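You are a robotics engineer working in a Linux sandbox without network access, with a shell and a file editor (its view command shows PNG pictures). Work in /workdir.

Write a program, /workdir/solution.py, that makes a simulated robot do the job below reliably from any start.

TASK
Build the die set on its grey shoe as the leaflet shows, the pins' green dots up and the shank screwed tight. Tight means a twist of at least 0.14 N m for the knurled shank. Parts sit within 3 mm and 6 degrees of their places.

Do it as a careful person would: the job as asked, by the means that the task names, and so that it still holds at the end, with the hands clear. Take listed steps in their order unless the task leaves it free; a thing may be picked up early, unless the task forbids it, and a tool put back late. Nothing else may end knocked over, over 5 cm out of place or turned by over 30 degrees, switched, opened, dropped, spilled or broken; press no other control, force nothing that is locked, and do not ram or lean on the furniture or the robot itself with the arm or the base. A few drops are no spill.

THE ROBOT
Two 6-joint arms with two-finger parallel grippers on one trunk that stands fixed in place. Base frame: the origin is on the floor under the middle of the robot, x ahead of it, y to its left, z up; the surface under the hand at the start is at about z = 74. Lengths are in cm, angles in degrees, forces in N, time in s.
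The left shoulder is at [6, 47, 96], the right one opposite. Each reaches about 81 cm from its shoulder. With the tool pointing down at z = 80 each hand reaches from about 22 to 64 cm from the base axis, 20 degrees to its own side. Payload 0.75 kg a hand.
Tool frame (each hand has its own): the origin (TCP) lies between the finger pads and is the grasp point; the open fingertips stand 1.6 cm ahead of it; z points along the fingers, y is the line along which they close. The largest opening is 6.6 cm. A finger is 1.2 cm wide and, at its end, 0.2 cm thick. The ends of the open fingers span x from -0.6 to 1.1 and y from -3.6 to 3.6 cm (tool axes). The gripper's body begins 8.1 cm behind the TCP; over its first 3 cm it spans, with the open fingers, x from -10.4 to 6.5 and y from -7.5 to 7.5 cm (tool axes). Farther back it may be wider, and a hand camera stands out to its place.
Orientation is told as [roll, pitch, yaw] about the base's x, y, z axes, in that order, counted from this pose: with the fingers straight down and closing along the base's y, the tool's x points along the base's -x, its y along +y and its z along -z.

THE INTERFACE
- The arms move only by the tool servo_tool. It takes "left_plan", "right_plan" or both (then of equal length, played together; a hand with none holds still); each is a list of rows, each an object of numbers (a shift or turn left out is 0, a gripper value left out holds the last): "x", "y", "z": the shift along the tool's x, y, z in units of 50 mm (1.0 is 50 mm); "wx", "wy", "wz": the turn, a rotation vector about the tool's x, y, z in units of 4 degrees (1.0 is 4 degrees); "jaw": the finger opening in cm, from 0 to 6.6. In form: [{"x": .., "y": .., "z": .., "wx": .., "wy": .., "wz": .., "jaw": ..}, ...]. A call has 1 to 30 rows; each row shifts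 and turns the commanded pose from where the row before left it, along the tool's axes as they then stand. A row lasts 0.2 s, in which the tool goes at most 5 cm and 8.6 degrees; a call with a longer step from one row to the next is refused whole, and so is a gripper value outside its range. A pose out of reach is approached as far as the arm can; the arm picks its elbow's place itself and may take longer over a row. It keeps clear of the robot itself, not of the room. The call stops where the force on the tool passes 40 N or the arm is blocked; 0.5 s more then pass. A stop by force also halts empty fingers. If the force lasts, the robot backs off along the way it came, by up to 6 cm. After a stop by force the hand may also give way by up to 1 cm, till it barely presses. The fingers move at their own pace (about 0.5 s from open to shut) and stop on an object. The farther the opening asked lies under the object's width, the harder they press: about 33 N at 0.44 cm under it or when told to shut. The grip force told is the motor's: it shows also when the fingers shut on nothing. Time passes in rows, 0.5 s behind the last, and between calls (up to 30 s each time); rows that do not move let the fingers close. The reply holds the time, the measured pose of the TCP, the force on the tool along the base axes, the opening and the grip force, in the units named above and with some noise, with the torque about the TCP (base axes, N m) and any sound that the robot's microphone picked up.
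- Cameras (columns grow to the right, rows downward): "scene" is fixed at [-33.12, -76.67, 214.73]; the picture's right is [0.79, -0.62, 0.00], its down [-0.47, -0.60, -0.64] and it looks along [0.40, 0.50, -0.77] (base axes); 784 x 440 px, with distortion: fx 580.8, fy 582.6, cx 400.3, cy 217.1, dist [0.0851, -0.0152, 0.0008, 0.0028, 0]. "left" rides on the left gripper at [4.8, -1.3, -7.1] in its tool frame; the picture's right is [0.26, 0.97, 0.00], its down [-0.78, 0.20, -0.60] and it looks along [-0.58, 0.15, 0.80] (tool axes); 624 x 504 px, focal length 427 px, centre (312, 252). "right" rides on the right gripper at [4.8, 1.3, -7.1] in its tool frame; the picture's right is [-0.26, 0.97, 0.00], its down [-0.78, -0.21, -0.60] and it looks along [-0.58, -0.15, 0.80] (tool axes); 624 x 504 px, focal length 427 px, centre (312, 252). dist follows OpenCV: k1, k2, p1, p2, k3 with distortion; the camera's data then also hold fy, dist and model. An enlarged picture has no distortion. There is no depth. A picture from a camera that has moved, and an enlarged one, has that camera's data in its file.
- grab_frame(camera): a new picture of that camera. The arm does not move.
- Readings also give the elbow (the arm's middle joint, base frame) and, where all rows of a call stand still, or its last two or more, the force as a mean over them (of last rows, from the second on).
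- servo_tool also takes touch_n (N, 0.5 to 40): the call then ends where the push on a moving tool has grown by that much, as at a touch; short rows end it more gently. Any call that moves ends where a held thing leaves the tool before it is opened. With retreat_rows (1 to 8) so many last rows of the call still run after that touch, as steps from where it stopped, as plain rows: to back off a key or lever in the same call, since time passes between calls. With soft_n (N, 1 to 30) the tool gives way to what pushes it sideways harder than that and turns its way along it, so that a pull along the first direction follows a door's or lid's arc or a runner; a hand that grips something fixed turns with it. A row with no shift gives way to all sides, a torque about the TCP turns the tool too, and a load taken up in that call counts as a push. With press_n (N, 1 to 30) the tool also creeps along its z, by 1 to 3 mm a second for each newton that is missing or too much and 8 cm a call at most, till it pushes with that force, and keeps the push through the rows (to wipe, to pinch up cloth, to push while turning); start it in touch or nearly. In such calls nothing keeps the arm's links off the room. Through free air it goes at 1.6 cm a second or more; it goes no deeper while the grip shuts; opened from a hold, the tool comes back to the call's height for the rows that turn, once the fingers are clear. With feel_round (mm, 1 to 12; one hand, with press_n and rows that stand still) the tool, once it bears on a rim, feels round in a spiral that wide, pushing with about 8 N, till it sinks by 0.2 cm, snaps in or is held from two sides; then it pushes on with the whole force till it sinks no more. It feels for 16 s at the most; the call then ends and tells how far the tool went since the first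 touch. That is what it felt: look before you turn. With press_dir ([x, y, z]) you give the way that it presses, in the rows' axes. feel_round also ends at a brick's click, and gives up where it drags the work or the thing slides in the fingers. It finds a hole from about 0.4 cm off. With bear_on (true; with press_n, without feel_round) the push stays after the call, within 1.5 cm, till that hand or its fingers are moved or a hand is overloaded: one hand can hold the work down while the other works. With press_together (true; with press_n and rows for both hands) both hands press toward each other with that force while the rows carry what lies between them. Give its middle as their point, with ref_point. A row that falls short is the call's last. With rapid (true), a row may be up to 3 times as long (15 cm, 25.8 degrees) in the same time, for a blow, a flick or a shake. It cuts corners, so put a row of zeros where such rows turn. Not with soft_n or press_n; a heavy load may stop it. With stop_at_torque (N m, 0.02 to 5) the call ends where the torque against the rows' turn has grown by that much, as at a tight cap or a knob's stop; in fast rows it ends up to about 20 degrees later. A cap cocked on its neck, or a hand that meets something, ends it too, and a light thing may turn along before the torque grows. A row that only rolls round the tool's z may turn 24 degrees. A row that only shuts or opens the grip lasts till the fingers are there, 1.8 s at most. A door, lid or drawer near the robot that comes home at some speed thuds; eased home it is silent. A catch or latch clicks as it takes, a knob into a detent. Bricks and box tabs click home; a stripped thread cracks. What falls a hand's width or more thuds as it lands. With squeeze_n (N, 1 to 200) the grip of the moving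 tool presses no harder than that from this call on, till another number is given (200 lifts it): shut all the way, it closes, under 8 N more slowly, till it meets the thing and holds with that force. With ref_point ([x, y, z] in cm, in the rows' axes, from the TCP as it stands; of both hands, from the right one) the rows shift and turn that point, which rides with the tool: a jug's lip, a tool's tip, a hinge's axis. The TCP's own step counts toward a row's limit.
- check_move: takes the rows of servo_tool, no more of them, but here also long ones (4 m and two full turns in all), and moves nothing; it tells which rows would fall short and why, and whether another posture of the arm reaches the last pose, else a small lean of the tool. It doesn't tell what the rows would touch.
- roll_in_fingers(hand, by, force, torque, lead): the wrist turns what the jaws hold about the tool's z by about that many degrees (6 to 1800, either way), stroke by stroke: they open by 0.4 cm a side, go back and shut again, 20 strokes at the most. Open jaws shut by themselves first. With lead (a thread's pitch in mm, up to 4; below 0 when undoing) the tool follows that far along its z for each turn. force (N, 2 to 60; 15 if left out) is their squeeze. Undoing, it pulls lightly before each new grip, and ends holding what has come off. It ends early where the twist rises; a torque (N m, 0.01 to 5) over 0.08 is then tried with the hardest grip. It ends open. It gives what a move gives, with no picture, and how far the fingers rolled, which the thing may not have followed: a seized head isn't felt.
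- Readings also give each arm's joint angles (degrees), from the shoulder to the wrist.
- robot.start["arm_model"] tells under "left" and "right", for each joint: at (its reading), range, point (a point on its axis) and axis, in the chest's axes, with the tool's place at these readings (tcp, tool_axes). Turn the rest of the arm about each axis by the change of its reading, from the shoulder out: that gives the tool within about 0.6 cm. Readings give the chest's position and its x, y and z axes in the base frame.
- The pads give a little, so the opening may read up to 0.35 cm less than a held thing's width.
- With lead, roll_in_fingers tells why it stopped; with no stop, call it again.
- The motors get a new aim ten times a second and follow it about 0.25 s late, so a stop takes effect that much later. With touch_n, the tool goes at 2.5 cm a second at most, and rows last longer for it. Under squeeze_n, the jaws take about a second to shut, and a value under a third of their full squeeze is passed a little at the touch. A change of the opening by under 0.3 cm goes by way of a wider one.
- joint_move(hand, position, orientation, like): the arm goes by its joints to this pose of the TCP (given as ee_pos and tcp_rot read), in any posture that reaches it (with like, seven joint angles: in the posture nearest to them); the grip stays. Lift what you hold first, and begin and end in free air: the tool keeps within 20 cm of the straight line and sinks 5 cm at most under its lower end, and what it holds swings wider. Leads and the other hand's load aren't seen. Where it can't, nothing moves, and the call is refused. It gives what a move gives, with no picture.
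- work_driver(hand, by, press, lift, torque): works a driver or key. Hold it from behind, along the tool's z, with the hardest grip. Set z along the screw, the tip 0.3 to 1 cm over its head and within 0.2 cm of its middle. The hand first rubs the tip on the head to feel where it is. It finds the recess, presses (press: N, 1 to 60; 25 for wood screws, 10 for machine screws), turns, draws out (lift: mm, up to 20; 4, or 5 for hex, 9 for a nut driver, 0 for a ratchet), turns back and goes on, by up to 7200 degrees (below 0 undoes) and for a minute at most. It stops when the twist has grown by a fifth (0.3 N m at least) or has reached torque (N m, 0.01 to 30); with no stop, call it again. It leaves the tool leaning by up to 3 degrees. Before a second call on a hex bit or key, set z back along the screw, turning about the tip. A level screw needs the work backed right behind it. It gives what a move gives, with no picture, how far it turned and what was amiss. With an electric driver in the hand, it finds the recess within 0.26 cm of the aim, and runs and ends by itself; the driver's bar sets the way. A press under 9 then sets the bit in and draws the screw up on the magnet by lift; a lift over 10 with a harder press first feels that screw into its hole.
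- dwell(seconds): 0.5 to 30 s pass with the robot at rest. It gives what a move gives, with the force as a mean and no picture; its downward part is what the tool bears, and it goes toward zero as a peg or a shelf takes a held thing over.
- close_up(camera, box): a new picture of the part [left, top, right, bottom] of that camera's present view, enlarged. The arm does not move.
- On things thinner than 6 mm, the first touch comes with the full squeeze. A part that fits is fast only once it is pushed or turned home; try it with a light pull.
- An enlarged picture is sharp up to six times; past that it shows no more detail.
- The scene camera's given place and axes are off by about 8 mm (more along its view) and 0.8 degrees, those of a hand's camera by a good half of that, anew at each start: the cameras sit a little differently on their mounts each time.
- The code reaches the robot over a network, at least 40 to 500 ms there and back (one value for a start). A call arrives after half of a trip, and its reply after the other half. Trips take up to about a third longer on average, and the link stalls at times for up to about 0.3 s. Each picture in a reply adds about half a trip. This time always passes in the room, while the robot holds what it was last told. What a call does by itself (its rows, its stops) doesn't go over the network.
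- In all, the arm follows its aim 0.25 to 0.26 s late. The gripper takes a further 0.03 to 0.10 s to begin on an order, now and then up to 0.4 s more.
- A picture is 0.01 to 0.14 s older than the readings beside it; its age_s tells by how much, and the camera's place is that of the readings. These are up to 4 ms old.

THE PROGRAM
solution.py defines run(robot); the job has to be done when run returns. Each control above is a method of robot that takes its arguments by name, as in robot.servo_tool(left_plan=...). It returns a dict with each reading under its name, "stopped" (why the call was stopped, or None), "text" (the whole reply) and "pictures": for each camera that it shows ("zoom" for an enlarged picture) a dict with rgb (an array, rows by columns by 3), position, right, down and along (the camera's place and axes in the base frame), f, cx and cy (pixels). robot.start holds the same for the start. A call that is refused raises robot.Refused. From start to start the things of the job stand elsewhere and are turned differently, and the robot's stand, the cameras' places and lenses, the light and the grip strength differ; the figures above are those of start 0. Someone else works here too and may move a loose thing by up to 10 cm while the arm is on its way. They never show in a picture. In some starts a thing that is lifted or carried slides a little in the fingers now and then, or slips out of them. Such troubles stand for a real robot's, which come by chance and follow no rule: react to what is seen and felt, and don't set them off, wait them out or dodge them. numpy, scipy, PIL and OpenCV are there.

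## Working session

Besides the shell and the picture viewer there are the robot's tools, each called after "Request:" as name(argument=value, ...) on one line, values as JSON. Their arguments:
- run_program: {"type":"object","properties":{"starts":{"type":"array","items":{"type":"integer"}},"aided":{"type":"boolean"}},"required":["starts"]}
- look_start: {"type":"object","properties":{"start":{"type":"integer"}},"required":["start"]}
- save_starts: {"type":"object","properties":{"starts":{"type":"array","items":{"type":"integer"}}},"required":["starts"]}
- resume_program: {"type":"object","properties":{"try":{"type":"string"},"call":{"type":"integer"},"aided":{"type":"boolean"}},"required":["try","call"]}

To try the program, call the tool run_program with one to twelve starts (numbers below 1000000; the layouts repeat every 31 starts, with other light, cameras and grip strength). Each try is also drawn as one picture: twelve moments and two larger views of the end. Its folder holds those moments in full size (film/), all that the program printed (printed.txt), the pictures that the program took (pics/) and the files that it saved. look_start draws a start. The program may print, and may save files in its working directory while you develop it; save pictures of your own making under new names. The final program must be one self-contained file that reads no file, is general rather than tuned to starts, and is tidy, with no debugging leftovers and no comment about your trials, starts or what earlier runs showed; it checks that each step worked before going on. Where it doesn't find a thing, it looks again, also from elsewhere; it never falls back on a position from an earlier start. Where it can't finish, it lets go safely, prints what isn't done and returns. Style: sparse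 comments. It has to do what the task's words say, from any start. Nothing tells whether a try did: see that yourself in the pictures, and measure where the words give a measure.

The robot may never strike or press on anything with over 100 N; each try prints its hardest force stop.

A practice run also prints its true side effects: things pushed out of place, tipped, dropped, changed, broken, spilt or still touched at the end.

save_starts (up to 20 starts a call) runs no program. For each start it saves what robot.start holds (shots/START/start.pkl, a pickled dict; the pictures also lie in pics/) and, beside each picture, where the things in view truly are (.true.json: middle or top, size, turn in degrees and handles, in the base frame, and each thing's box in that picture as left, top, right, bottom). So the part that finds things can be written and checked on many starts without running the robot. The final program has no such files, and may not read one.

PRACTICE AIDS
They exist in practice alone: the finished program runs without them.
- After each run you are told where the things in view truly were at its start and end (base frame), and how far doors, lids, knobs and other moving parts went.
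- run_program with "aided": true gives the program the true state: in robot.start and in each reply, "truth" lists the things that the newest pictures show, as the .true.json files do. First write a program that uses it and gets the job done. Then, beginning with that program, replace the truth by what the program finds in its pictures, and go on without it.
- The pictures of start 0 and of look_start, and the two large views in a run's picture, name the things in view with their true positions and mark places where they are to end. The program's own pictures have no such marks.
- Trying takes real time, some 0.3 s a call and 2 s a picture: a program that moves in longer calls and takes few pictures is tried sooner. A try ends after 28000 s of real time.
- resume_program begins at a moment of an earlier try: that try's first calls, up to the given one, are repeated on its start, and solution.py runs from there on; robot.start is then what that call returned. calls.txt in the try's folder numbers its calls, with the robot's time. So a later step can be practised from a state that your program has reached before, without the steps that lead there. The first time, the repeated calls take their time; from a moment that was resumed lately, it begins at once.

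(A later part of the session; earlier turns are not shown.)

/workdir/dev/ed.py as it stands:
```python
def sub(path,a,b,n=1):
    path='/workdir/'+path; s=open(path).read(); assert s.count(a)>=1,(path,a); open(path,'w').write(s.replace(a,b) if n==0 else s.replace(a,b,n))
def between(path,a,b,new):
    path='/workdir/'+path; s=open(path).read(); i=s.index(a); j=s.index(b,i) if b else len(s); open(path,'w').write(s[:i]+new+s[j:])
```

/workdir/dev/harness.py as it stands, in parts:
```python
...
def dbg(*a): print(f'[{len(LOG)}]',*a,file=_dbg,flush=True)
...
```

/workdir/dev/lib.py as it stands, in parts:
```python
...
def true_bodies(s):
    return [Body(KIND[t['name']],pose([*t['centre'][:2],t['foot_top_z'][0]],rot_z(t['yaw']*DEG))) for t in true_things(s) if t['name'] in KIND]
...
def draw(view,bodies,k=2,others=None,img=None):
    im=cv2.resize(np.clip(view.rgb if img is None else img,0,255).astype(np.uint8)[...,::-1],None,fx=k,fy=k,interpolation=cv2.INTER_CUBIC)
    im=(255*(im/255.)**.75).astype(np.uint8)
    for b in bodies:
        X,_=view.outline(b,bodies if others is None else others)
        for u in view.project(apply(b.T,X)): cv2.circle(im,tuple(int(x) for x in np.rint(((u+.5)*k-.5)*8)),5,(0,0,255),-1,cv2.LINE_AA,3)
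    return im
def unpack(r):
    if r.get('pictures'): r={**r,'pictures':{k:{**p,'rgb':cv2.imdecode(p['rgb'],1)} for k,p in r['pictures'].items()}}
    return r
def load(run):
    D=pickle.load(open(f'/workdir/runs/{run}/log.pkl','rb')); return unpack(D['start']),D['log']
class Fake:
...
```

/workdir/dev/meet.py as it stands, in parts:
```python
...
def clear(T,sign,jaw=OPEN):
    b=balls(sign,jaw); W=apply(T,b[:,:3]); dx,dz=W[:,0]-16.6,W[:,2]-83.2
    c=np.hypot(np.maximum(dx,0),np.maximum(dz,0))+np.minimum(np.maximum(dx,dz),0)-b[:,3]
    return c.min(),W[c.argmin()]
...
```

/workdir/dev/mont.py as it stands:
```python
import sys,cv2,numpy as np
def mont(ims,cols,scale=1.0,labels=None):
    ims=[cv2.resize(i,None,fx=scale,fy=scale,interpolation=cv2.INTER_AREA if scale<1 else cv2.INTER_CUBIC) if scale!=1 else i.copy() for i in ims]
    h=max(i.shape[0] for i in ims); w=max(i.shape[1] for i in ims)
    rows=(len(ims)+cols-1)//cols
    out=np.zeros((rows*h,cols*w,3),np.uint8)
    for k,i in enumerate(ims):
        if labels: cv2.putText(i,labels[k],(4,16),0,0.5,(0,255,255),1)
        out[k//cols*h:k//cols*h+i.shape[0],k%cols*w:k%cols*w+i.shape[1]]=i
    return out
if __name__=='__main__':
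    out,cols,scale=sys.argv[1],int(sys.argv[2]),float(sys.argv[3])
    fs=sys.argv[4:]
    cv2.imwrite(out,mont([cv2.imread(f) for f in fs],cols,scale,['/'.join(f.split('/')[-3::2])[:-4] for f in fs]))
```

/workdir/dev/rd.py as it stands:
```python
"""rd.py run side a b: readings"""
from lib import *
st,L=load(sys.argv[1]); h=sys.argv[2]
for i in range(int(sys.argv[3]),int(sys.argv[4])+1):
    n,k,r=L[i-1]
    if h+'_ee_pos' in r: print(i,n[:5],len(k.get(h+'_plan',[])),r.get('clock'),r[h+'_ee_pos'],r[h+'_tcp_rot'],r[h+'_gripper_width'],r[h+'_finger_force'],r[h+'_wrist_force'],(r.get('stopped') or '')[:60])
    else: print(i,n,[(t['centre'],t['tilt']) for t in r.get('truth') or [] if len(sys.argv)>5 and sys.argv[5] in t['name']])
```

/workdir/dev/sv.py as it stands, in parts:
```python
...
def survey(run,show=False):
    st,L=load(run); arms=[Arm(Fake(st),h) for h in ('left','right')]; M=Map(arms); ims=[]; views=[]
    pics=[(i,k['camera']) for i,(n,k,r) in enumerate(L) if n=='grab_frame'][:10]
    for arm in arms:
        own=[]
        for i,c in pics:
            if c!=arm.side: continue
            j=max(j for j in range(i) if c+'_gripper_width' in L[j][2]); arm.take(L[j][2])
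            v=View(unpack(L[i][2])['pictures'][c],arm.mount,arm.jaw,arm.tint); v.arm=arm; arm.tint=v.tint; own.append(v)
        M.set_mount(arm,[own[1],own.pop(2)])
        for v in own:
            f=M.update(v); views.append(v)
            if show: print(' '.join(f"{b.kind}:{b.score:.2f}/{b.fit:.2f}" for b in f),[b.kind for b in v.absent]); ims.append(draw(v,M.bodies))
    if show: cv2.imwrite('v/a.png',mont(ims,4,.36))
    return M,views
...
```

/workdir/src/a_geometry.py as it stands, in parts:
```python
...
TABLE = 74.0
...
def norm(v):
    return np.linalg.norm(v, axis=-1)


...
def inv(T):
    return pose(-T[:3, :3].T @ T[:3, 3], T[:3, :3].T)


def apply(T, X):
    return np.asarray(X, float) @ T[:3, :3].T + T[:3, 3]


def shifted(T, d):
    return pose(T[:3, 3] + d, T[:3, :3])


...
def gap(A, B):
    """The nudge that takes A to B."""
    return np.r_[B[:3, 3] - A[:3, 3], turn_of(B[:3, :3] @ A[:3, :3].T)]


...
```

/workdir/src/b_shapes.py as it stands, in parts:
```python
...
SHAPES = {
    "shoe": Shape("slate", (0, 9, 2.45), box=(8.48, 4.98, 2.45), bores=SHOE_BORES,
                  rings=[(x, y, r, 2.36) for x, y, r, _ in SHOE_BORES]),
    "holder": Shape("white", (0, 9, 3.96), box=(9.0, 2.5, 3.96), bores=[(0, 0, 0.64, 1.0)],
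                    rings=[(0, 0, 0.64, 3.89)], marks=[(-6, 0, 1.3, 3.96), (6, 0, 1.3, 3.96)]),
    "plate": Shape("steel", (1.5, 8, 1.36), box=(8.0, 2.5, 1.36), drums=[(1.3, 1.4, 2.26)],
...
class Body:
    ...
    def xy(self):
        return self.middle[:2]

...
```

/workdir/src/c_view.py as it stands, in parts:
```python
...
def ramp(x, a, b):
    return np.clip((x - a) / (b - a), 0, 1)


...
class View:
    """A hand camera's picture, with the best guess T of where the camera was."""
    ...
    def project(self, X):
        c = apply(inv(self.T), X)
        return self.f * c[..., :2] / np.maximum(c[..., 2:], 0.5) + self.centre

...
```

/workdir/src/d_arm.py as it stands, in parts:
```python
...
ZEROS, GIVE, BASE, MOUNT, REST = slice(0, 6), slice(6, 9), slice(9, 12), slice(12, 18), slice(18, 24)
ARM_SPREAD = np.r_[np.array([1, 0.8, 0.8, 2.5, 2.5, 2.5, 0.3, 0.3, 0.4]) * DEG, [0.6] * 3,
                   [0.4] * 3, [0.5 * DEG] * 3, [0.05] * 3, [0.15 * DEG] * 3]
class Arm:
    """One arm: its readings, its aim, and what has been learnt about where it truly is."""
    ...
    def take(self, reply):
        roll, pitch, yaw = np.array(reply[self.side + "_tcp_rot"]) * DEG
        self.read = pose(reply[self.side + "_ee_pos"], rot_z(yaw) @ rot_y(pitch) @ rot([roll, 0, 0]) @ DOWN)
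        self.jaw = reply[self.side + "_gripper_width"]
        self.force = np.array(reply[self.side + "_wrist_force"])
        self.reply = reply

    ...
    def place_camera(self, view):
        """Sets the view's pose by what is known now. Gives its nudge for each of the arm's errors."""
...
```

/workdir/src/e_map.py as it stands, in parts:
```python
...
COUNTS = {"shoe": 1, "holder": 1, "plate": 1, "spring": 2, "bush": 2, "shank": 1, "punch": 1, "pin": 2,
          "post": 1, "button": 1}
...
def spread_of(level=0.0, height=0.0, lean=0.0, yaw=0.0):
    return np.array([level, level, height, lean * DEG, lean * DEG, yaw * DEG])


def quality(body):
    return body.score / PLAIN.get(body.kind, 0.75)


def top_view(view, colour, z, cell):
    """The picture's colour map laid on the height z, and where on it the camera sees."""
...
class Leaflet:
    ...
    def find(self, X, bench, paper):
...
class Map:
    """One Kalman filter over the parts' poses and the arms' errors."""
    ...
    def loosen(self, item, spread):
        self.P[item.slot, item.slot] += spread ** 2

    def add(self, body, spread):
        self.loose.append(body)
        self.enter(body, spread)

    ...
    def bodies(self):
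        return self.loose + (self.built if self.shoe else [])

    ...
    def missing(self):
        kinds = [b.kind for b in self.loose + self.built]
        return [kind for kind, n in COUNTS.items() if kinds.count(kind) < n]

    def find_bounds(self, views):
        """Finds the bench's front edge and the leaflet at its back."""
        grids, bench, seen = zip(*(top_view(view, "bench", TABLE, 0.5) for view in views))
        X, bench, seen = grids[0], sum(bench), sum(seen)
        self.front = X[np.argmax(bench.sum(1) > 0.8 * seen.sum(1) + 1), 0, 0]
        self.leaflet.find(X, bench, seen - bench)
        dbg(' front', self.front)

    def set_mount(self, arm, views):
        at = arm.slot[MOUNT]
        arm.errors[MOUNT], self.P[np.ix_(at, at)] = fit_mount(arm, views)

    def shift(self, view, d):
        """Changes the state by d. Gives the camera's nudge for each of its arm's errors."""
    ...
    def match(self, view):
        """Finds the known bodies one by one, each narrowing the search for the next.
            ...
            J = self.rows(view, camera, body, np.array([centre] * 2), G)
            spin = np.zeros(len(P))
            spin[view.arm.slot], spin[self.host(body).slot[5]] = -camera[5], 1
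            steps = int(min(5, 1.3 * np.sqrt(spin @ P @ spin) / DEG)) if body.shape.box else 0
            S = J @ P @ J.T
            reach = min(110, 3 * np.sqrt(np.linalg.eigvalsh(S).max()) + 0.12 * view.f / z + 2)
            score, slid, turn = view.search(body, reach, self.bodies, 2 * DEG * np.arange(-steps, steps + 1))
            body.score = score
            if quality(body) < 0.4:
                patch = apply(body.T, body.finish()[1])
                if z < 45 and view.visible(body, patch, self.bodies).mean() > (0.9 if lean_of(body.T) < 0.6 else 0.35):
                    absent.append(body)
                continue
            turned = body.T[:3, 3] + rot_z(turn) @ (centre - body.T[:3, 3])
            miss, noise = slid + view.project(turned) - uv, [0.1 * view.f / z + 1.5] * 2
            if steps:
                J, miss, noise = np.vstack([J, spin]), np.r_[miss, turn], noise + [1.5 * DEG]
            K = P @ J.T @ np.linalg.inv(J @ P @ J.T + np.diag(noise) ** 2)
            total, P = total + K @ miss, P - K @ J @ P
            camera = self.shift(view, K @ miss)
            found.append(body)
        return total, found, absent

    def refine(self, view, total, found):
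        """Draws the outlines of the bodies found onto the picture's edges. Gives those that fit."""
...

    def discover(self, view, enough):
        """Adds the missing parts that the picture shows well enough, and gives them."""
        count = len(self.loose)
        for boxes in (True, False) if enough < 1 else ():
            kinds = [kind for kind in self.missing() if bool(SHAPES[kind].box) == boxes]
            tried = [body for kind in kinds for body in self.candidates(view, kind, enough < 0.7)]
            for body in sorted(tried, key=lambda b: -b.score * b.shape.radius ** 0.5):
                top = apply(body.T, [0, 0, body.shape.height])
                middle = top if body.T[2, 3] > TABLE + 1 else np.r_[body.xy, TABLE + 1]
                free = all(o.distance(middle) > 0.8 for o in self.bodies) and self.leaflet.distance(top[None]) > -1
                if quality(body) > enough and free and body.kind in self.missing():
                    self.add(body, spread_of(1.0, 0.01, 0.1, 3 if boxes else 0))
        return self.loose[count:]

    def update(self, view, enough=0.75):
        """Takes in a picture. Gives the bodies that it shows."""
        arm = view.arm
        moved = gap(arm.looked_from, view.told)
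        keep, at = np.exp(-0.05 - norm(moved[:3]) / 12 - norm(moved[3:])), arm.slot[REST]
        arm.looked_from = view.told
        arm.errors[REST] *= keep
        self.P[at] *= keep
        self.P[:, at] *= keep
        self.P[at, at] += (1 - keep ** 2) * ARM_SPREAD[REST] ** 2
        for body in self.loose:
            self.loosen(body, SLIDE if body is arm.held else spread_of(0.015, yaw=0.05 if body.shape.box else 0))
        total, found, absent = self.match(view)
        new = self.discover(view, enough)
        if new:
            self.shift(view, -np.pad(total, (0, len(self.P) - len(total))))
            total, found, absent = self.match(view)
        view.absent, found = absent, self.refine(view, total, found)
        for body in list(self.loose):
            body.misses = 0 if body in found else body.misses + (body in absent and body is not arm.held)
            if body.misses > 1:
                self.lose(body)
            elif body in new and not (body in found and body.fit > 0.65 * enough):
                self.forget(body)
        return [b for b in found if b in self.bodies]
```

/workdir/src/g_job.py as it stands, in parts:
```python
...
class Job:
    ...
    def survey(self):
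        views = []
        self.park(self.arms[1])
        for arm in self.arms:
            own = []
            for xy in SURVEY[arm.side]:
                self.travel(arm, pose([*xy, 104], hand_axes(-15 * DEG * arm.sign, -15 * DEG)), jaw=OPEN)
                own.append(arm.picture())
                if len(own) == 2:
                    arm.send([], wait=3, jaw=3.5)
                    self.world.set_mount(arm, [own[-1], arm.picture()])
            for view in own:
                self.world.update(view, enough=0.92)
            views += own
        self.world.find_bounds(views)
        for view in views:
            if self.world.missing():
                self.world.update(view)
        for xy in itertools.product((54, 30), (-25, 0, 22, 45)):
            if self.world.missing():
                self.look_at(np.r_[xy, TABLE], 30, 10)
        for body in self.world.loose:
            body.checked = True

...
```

View /workdir/v/a.png

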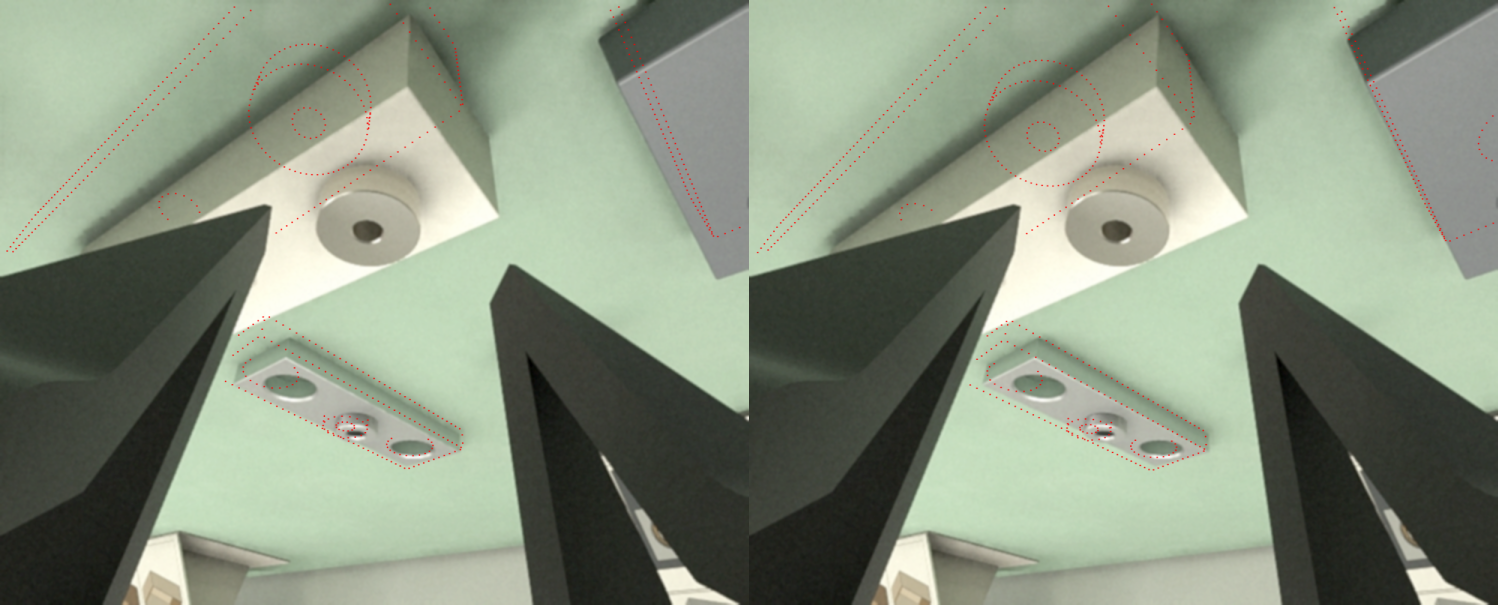

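```bash
cd /workdir; dev/d start127 | head -9 | cut -c1-200;  python3 dev/rd.py 025_start127 left 22 28; python3 - <<'E'
import sys; sys.path.insert(0,'dev')
from lib import *
st,L=load('025_start127'); p=L[24][2]['pictures']['left']; print({k:v for k,v in p.items() if k!='rgb'}); print(L[23][2]['text'][:600]); print(L[23][2]['left_joint angles'])
arm=Arm(Fake(st),'left'); arm.take(L[23][2]); print((shifted(arm.read,arm.bias)@arm.nominal)[:3,3])
E
```

```text
[11] PIC left 6.6s spring:0.75/0.74 | absent []
[11] PIC left 1.9s spring:0.81/0.40 spring:0.82/0.84 | absent []
[11] PIC left 2.8s bush:0.80/0.69 bush:0.79/0.69 pin:0.66/0.82 | absent []
[11] PIC left 3.8s shoe:0.82/0.84 spring:0.30/0.39 bush:0.78/0.67 bush:0.80/0.73 pin:0.78/0.96 | absent []
[22] PIC right 5.1s plate:0.66/0.82 shank:0.86/0.84 punch:0.76/0.84 pin:0.68/0.95 | absent []
[22] PIC right 1.8s plate:0.90/0.80 shank:0.90/0.79 punch:0.89/0.84 pin:0.64/0.85 | absent []
[22] PIC right 2.5s shoe:0.85/0.96 holder:0.86/0.98 plate:0.80/0.90 shank:0.78/0.78 pin:0.73/0.96 post:0.91/0.94 button:0.80/0.94 | absent []
[22] PIC right 0.6s shoe:0.90/0.91 holder:0.89/0.98 plate:0.74/0.91 bush:0.81/0.87 shank:0.93/0.97 pin:0.82/1.00 post:0.89/0.81 button:0.79/0.91 | absent []
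[22] front 27.5
22 grab_frame []
23 servo 0 52.6 [27.55, 44.2, 107.54] [-0.9, 4.8, 1.9] 6.6 0.0 [2.5, -0.6, 0.8] 
24 servo 30 59.6 [42.23, -0.68, 84.07] [-0.6, -10.1, -52.3] 4.6 0.1 [-8.1, 10.8, 1.1] 
25 grab_frame []
26 servo 6 62.1 [37.72, 2.46, 91.36] [-0.2, 3.6, -52.3] 6.6 0.1 [2.6, -2.8, -4.4] 
27 grab_frame []
28 servo 9 80.9 [40.31, -1.76, 86.01] [0.8, -9.4, -16.2] 6.6 0.0 [-6.9, 11.7, 0.7] 
{'position': array([37.7 ,  3.26, 90.33]), 'right': array([ 0.611,  0.79 , -0.054]), 'down': array([ 0.571, -0.392,  0.721]), 'along': array([ 0.548, -0.472, -0.69 ]), 'f': 427.2, 'cx': 312.0, 'cy': 252.0, 'age_s': 0.029}
clock: 59.6
left_ee_pos: [42.23, -0.68, 84.07]
left_tcp_rot: [-0.6, -10.1, -52.3]
left_wrist_force: [-8.1, 10.8, 1.1]
left_torque: [0.16, 0.18, 0.01]
left_gripper_width: 4.6
left_finger_force: 0.1
left_joint angles: [52.6, 51.1, 0.0, 51.3, 0.6, 67.6, 0.0]
left_elbow: [22.5, 25.51, 110.19]
right_ee_pos: [26.75, -46.8, 107.42]
right_tcp_rot: [-1.5, -1.3, 4.0]
right_wrist_force: [4.8, 0.8, 1.4]
right_torque: [0.05, -0.03, -0.02]
right_gripper_width: 6.6
right_finger_force: 0.1
right_joint angles: [2.0, -29.6, 0.0, 115.1, -1.5, 93.2, -2.2]
right_elbow: [-3.59, -47.3, 124.99]
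left joints allow a tu
[52.6, 51.1, 0.0, 51.3, 0.6, 67.6, 0.0]
[37.702  3.263 90.323]
```

```bash
cd /workdir; sed -i 's/f=M.update(v); views/f=M.update(v,enough=.92); views/' dev/sv.py; python3 dev/sv.py 025_start127 | tail -12; python3 - <<'E'
import cv2
im=cv2.imread('/workdir/v/a.png'); print(im.shape)
E
```

```text
spring:0.75/0.74 []
spring:0.81/0.40 spring:0.82/0.84 []
bush:0.80/0.69 bush:0.79/0.69 pin:0.66/0.82 []
shoe:0.82/0.84 spring:0.30/0.39 bush:0.78/0.67 bush:0.80/0.73 pin:0.78/0.96 []
plate:0.66/0.82 shank:0.86/0.84 punch:0.76/0.84 pin:0.68/0.95 []
plate:0.90/0.80 shank:0.90/0.79 punch:0.89/0.84 pin:0.64/0.85 []
shoe:0.85/0.96 holder:0.86/0.98 plate:0.80/0.90 shank:0.78/0.78 pin:0.73/0.96 post:0.91/0.94 button:0.80/0.94 []
shoe:0.90/0.91 holder:0.89/0.98 plate:0.74/0.91 bush:0.81/0.87 shank:0.93/0.97 pin:0.82/1.00 post:0.89/0.81 button:0.79/0.91 []
025_start127 missing [] false []
(726, 1796, 3)
```

```bash
cd /workdir; sed -i "s/mont(ims,4,.36)/mont(ims[:4],2,.6)/" dev/sv.py; python3 dev/sv.py 025_start127 >/dev/null;  sed -i "s/mont(ims\[:4\],2,.6)/mont(ims,4,.36)/" dev/sv.py
```

```text
(no output)
```

View /workdir/v/a.png

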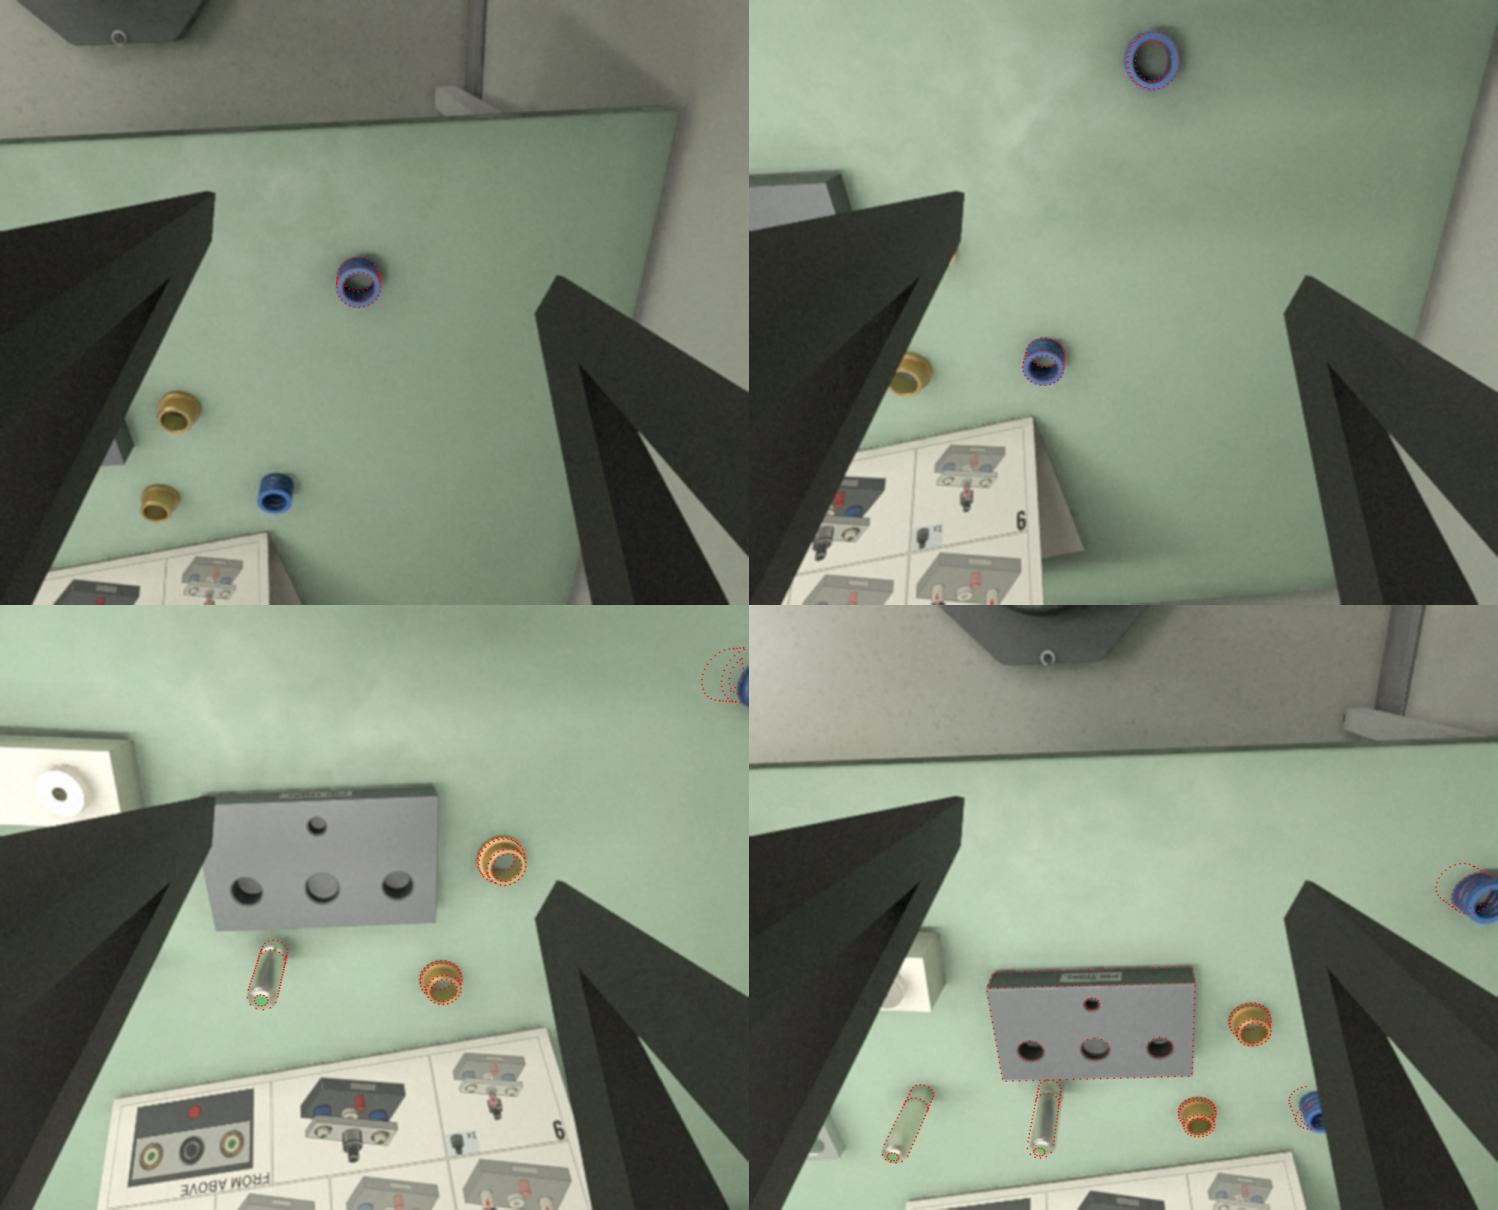

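```bash
cd /workdir; cat > dev/fits.py <<'E'
import re,sys,glob,numpy as np,collections
for run in sorted(glob.glob(f'runs/{sys.argv[1]}*')):
    F=collections.defaultdict(list); ab=collections.Counter()
    for l in open(run+'/dbg.txt'):
        if 'PIC' in l:
            for k,s,f in re.findall(r'(\w+):(-?[\d.]+)/([\d.]+)',l): F[k].append((float(s),float(f)))
            for k in re.findall(r"\('(\w+)'",l): ab[k]+=1
    print(run[5:],' '.join(f"{k[:4]} {np.median(np.array(v)[:,1]):.2f}/{(np.array(v)[:,1]<.5).mean()*100:.0f}%" for k,v in sorted(F.items())),dict(ab))
E
python3 dev/fits.py 025; python3 dev/fits.py 022
```

```text
025_start103 bush 0.85/0% butt 0.84/5% hold 0.98/0% pin 0.92/6% plat 0.86/3% post 0.90/0% punc 0.88/3% shan 0.92/0% shoe 0.99/0% spri 0.94/14% {'bush': 1}
025_start117 bush 0.92/3% butt 0.87/3% hold 0.96/3% pin 0.89/4% plat 0.88/3% post 0.90/2% punc 0.90/0% shan 0.91/2% shoe 0.97/0% spri 0.95/0% {'button': 1}
025_start119 bush 0.93/0% butt 0.88/0% hold 0.99/0% pin 0.95/0% plat 0.90/0% post 0.94/0% punc 0.92/0% shan 0.93/0% shoe 0.97/0% spri 0.96/7% {'pin': 2, 'spring': 1}
025_start125 bush 0.85/5% butt 0.79/0% hold 0.97/0% pin 0.91/2% plat 0.88/3% post 0.85/2% punc 0.86/0% shan 0.87/3% shoe 0.98/0% spri 0.88/3% {}
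025_start127 bush 0.85/5% butt 0.86/2% hold 0.98/9% pin 0.92/1% plat 0.88/8% post 0.88/6% punc 0.84/0% shan 0.82/12% shoe 0.95/7% spri 0.92/7% {'post': 2, 'shank': 1, 'pin': 1}
025_start128 bush 0.89/0% butt 0.88/0% hold 0.98/0% pin 0.93/3% plat 0.89/6% post 0.86/0% punc 0.90/0% shan 0.87/0% shoe 0.99/2% spri 0.96/0% {}
022_start102 bush 0.90/0% butt 0.90/0% hold 0.96/0% pin 0.90/3% plat 0.88/2% post 0.86/0% punc 0.85/0% shan 0.87/0% shoe 0.98/0% spri 0.91/8% {'pin': 4}
022_start103 bush 0.95/0% butt 0.88/3% hold 0.96/0% pin 0.93/0% plat 0.83/0% post 0.92/10% punc 0.87/0% shan 0.91/0% shoe 0.97/0% spri 0.96/7% {}
022_start108 bush 0.87/2% butt 0.71/3% hold 0.94/0% pin 0.90/0% plat 0.88/7% post 0.86/0% punc 0.79/8% shan 0.90/0% shoe 0.96/0% spri 0.93/0% {}
022_start109 bush 0.89/0% butt 0.88/3% hold 0.98/0% pin 0.94/4% plat 0.89/4% post 0.85/0% punc 0.81/0% shan 0.61/3% shoe 0.98/0% spri 0.92/12% {'shank': 5}
```

```bash
cd /workdir/dev; cp -r ../src /tmp/src_old; python3 - <<'E'
from ed import *
between('src/g_job.py','''            for view in own:
                self.world.update(view, enough=0.92)''','''        for xy in itertools.product((54, 30)''','''            views += own
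        self.world.draw_up(views)
''')
between('src/e_map.py','    def find_bounds','    def set_mount','')
sub('src/e_map.py','''    def discover(self, view, enough):''','''    def discover(self, view, enough, wanted):''')
sub('src/e_map.py','''if bool(SHAPES[kind].box) == boxes]''','''if kind in wanted and bool(SHAPES[kind].box) == boxes]''')
sub('src/e_map.py','''    def update(self, view, enough=0.75):''','''    def update(self, view, enough=0.75, wanted=tuple(COUNTS)):''')
sub('src/e_map.py','''self.discover(view, enough)''','''self.discover(view, enough, wanted)''')
sub('src/e_map.py','''        view.absent, found = absent, self.refine(view, total, found)
''','''        fitting = self.refine(view, total, found)
        for doubt in (0.1, 0.3):
            strained = [b for b in found + absent if b.kind in BLOCKS and b not in new and not (b in fitting and b.fit > 0.55)]
            if strained:
                dbg(' strained', doubt, [(b.kind, round(b.score, 2), round(b.fit, 2)) for b in strained])
                self.doubt(arm, doubt, strained)
                total, found, absent = self.match(view)
                fitting = self.refine(view, total, found)
        view.absent, found = absent, fitting
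''')
sub('src/e_map.py','''    def add(self, body''','''    def doubt(self, arm, share, bodies):
        """Gives up so much of what has been learnt about the arm and the bodies."""
        spread = share * ARM_SPREAD
        spread[MOUNT] = 0
        self.loosen(arm, spread)
        for body in bodies:
            self.loosen(body, spread_of(share, yaw=4 * share))

    def add(self, body''')
sub('src/e_map.py','''AREA = ''','''BLOCKS = ("shoe", "holder")
AREA = ''')
open('/workdir/src/e_map.py','a').write('''
    def draw_up(self, views):
        """Makes the map from the first pictures: the big parts first, as they tell the arms' errors best."""
        for view in views[::-1]:
            self.update(view, 0.85, BLOCKS + ("plate",))
        for arm in self.arms:
            self.doubt(arm, 0.15, self.loose)
        for view in views[::-1]:
            self.update(view, 0.92)
        grids, bench, seen = zip(*(top_view(view, "bench", TABLE, 0.5) for view in views))
        X, bench, seen = grids[0], sum(bench), sum(seen)
        self.front = X[np.argmax(bench.sum(1) > 0.8 * seen.sum(1) + 1), 0, 0]
        self.leaflet.find(X, bench, seen - bench)
        for view in views:
            if self.missing():
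                self.update(view)
''')
sub('src/e_map.py','''            if quality(body) < 0.4:
                patch''','''            if quality(body) < 0.4 + 0.25 * ramp(reach * z / view.f, 0.7, 2.0):
                patch''')
sub('src/e_map.py','''            total, P = total + K @ miss, P - K @ J @ P
            camera = self.shift(view, K @ miss)
''','''            own = apply(inv(body.T), centre)
            self.shift(view, K @ miss)
            left = K[:, :2] @ (uv + miss[:2] - view.project(apply(body.T, own)))
            total, P = total + K @ miss + left, P - K @ J @ P
            camera = self.shift(view, left)
''')
E
cd ..; tail -c 1500 src/e_map.py | head -12; cat > dev/sv.py <<'E'
"""sv.py runs: replay the survey and the first pictures after it"""
from lib import *
import lib
def survey(run,more=0):
    st,L=load(run); arms=[Arm(Fake(st),h) for h in ('left','right')]; M=Map(arms); views=[]; note=[]; lib.dbg=lambda *a:note.append(a)
    pics=[(i,k['camera']) for i,(n,k,r) in enumerate(L) if n=='grab_frame' and k['camera']!='scene']
    def pic(i,c):
        arm=arms[c=='right']; j=max(j for j in range(i) if c+'_gripper_width' in L[j][2]); arm.take(L[j][2])
        v=View(unpack(L[i][2])['pictures'][c],arm.mount,arm.jaw,arm.tint); v.arm=arm; arm.tint=v.tint; return v
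    for arm in arms:
        own=[pic(i,c) for i,c in pics[:10] if c==arm.side]
        M.set_mount(arm,[own[1],own.pop(2)]); views+=own
    M.draw_up(views); B=true_bodies(int(run.split('start')[1]))
    out=f"{run} missing {M.missing()} false {[(b.kind,b.xy.round()) for b in M.loose if not any(t.kind==b.kind and norm(t.middle-b.middle)<2.8 for t in B)]} strained {len(note)}"
    for arm in arms:
        out+=' |'
        for i,c in [p for p in pics[10:] if p[1]==arm.side][:more]:
            v=pic(i,c); arm.place_camera(v); T=v.tool; n=len(note); f=M.update(v,enough=1)
            out+=f" {norm(gap(T,v.tool)[:3]):.1f}"+'!'*(len(note)-n)
    return M,views,out
if __name__=='__main__':
  for run in sys.argv[1:]:
    M,views,out=survey(os.path.basename(run),6); print(out,flush=True)
    if len(sys.argv)==2:
        M,views,_=survey(os.path.basename(run)); cv2.imwrite('v/a.png',mont([draw(v,M.bodies) for v in views],4,.36))
E
R=($(ls -d runs/02[0135]_* runs/022_start108)); (timeout 570 python3 dev/sv.py ${R[@]:0:10} & timeout 570 python3 dev/sv.py ${R[@]:10}; wait)
```

```text
 not (b in fitting and b.fit > 0.55)]
            if strained:
                dbg(' strained', doubt, [(b.kind, round(b.score, 2), round(b.fit, 2)) for b in strained])
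                self.doubt(arm, doubt, strained)
                total, found, absent = self.match(view)
                fitting = self.refine(view, total, found)
        view.absent, found = absent, fitting
        for body in list(self.loose):
            body.misses = 0 if body in found else body.misses + (body in absent and body is not arm.held)
            if body.misses > 1:
                self.lose(body)
            elif body in new and not (body in found and body.fit > 0.65 * enough):
023_start109 missing [] false [] strained 0 | 0.1 0.0 0.0 0.1 0.0 0.0 | 0.0 0.0 0.0 0.1!! 0.0 0.2
020_start100 missing [] false [] strained 0 | 0.3 0.1 0.1!! 0.2 0.0 0.0 | 0.3 0.0 0.0 0.2 0.0 0.0
023_start117 missing [] false [] strained 0 | 0.2 0.0 0.0! 0.0 0.0 0.0 | 0.2 0.0 0.0 0.0 0.1 0.0
020_start101 missing [] false [] strained 0 | 0.1 0.0 0.0 0.1 0.0 0.0 | 0.1 0.0 0.1!! 0.1 0.0 0.0
023_start119 missing [] false [] strained 0 | 0.1 0.1 0.1 0.0 0.1 0.2 |
020_start102 missing [] false [('spring', array([39., 24.]))] strained 0 | 0.3 0.0 0.0 0.1 0.0 0.0 | 0.2 0.0 0.0 0.1 0.1 0.1
025_start103 missing [] false [] strained 0 | 0.3 0.0 0.1 0.1 0.0 0.0 | 0.0 0.1 0.0 0.0 0.0 0.0
020_start103 missing [] false [] strained 5 | 0.2 0.0 0.0 0.1 0.0 0.0 | 0.2 0.1 0.2 0.0 0.0 0.0
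025_start117 missing [] false [] strained 0 | 0.2 0.0 0.0 0.0 0.0 0.0 | 0.1 0.0 0.0 0.1 0.1 0.0
021_start104 missing [] false [] strained 0 | 0.1 0.1 0.0 0.2 0.0 0.0 | 0.2 0.1 0.0 0.0 0.2!! 0.2!!
021_start105 missing ['bush'] false [] strained 0 | 0.2 0.0 0.0 0.1 0.1 0.0 | 0.1 0.1 0.0 0.1 0.1 0.1
025_start119 missing [] false [] strained 3 | 0.1 0.1 0.0 0.0 0.0 0.0 | 0.2 0.0 0.1 0.0 0.0 0.0
021_start106 missing [] false [] strained 0 | 0.1 0.1 0.0 0.1 0.0 0.0 | 0.2 0.0 0.0 0.0 0.0 0.0
025_start125 missing ['spring'] false [] strained 0 | 0.1 0.1 0.2 0.0 0.0 0.0 | 0.0 0.0 0.2! 0.1 0.0 0.0
021_start107 missing [] false [] strained 0 | 0.1 0.0 0.0 0.1 0.0 0.0 | 0.0 0.0 0.1 0.0 0.0 0.1
025_start127 missing [] false [] strained 0 | 0.8 0.1 0.1 0.1 0.1 0.1 | 0.1 0.0 0.0 0.1 0.0 0.0
022_start108 missing [] false [] strained 2 | 0.1 0.0 0.0 0.1 0.0 0.0 | 0.2 0.1 0.0 0.3!! 0.0 0.0
025_start128 missing [] false [] strained 0 | 0.3 0.0 0.0 0.0 0.0 0.0 | 0.1 0.0 0.0 0.1 0.1 0.0
023_start103 missing [] false [] strained 6 | 0.2 0.0 0.0 0.1 0.0 0.1 | 0.3 0.0 0.0 0.1 0.2 0.0
```

```bash
cd /workdir; cat > /tmp/a.py <<'E'
import sys; sys.path.insert(0,'dev')
from sv import *
import lib
ims=[]; u=Map.update; d=Map.doubt; flag=[]
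def D(s,arm,share,b):
    if share!=.15: flag.append([(x.kind,round(x.score,2),round(x.fit,2)) for x in b])
    d(s,arm,share,b)
def U(s,v,*a,**k):
    flag.clear(); f=u(s,v,*a,**k)
    if flag: print(run,v.arm.side,a,flag,[(x.kind,round(x.score,2),round(x.fit,2)) for x in f if x.kind in BLOCKS]); ims.append(draw(v,s.bodies))
    return f
Map.update=U; Map.doubt=D
for run,n in (('023_start103',0),('025_start119',0),('022_start108',4),('023_start109',4)): survey(run,n)
cv2.imwrite('v/a.png',mont(ims[:8],4,.4))
E
python3 /tmp/a.py
```

```text
023_start103 right (0.85, ('shoe', 'holder', 'plate')) [[('holder', 0.66, 0.46)], [('holder', 0.68, 0.55)]] [('holder', 0.68, 0.54)]
023_start103 right (0.85, ('shoe', 'holder', 'plate')) [[('holder', 0.44, 0.21)], [('holder', 0.42, 0.45)]] [('holder', 0.67, 0.67)]
023_start103 right (0.92,) [[('holder', 0.85, 0.46)], [('holder', 0.85, 0.47)]] [('holder', 0.85, 0.94)]
025_start119 right (0.85, ('shoe', 'holder', 'plate')) [[('holder', 0.69, 0.49)], [('holder', 0.82, 0.48)]] [('holder', 0.82, 0.6)]
025_start119 right (0.85, ('shoe', 'holder', 'plate')) [[('holder', 0.87, 0.39)]] [('holder', 0.89, 0.65)]
022_start108 right (0.92,) [[('shoe', 0.87, 0.51)], [('shoe', 0.89, 0.52)]] [('shoe', 0.9, 0.97), ('holder', 0.93, 0.97)]
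022_start108 right () [[('shoe', 0.79, 0.54)], [('shoe', 0.78, 0.28)]] [('shoe', 0.82, 0.64)]
023_start109 right () [[('shoe', 0.3, 0.52)], [('shoe', 0.33, 0.55)]] []
```

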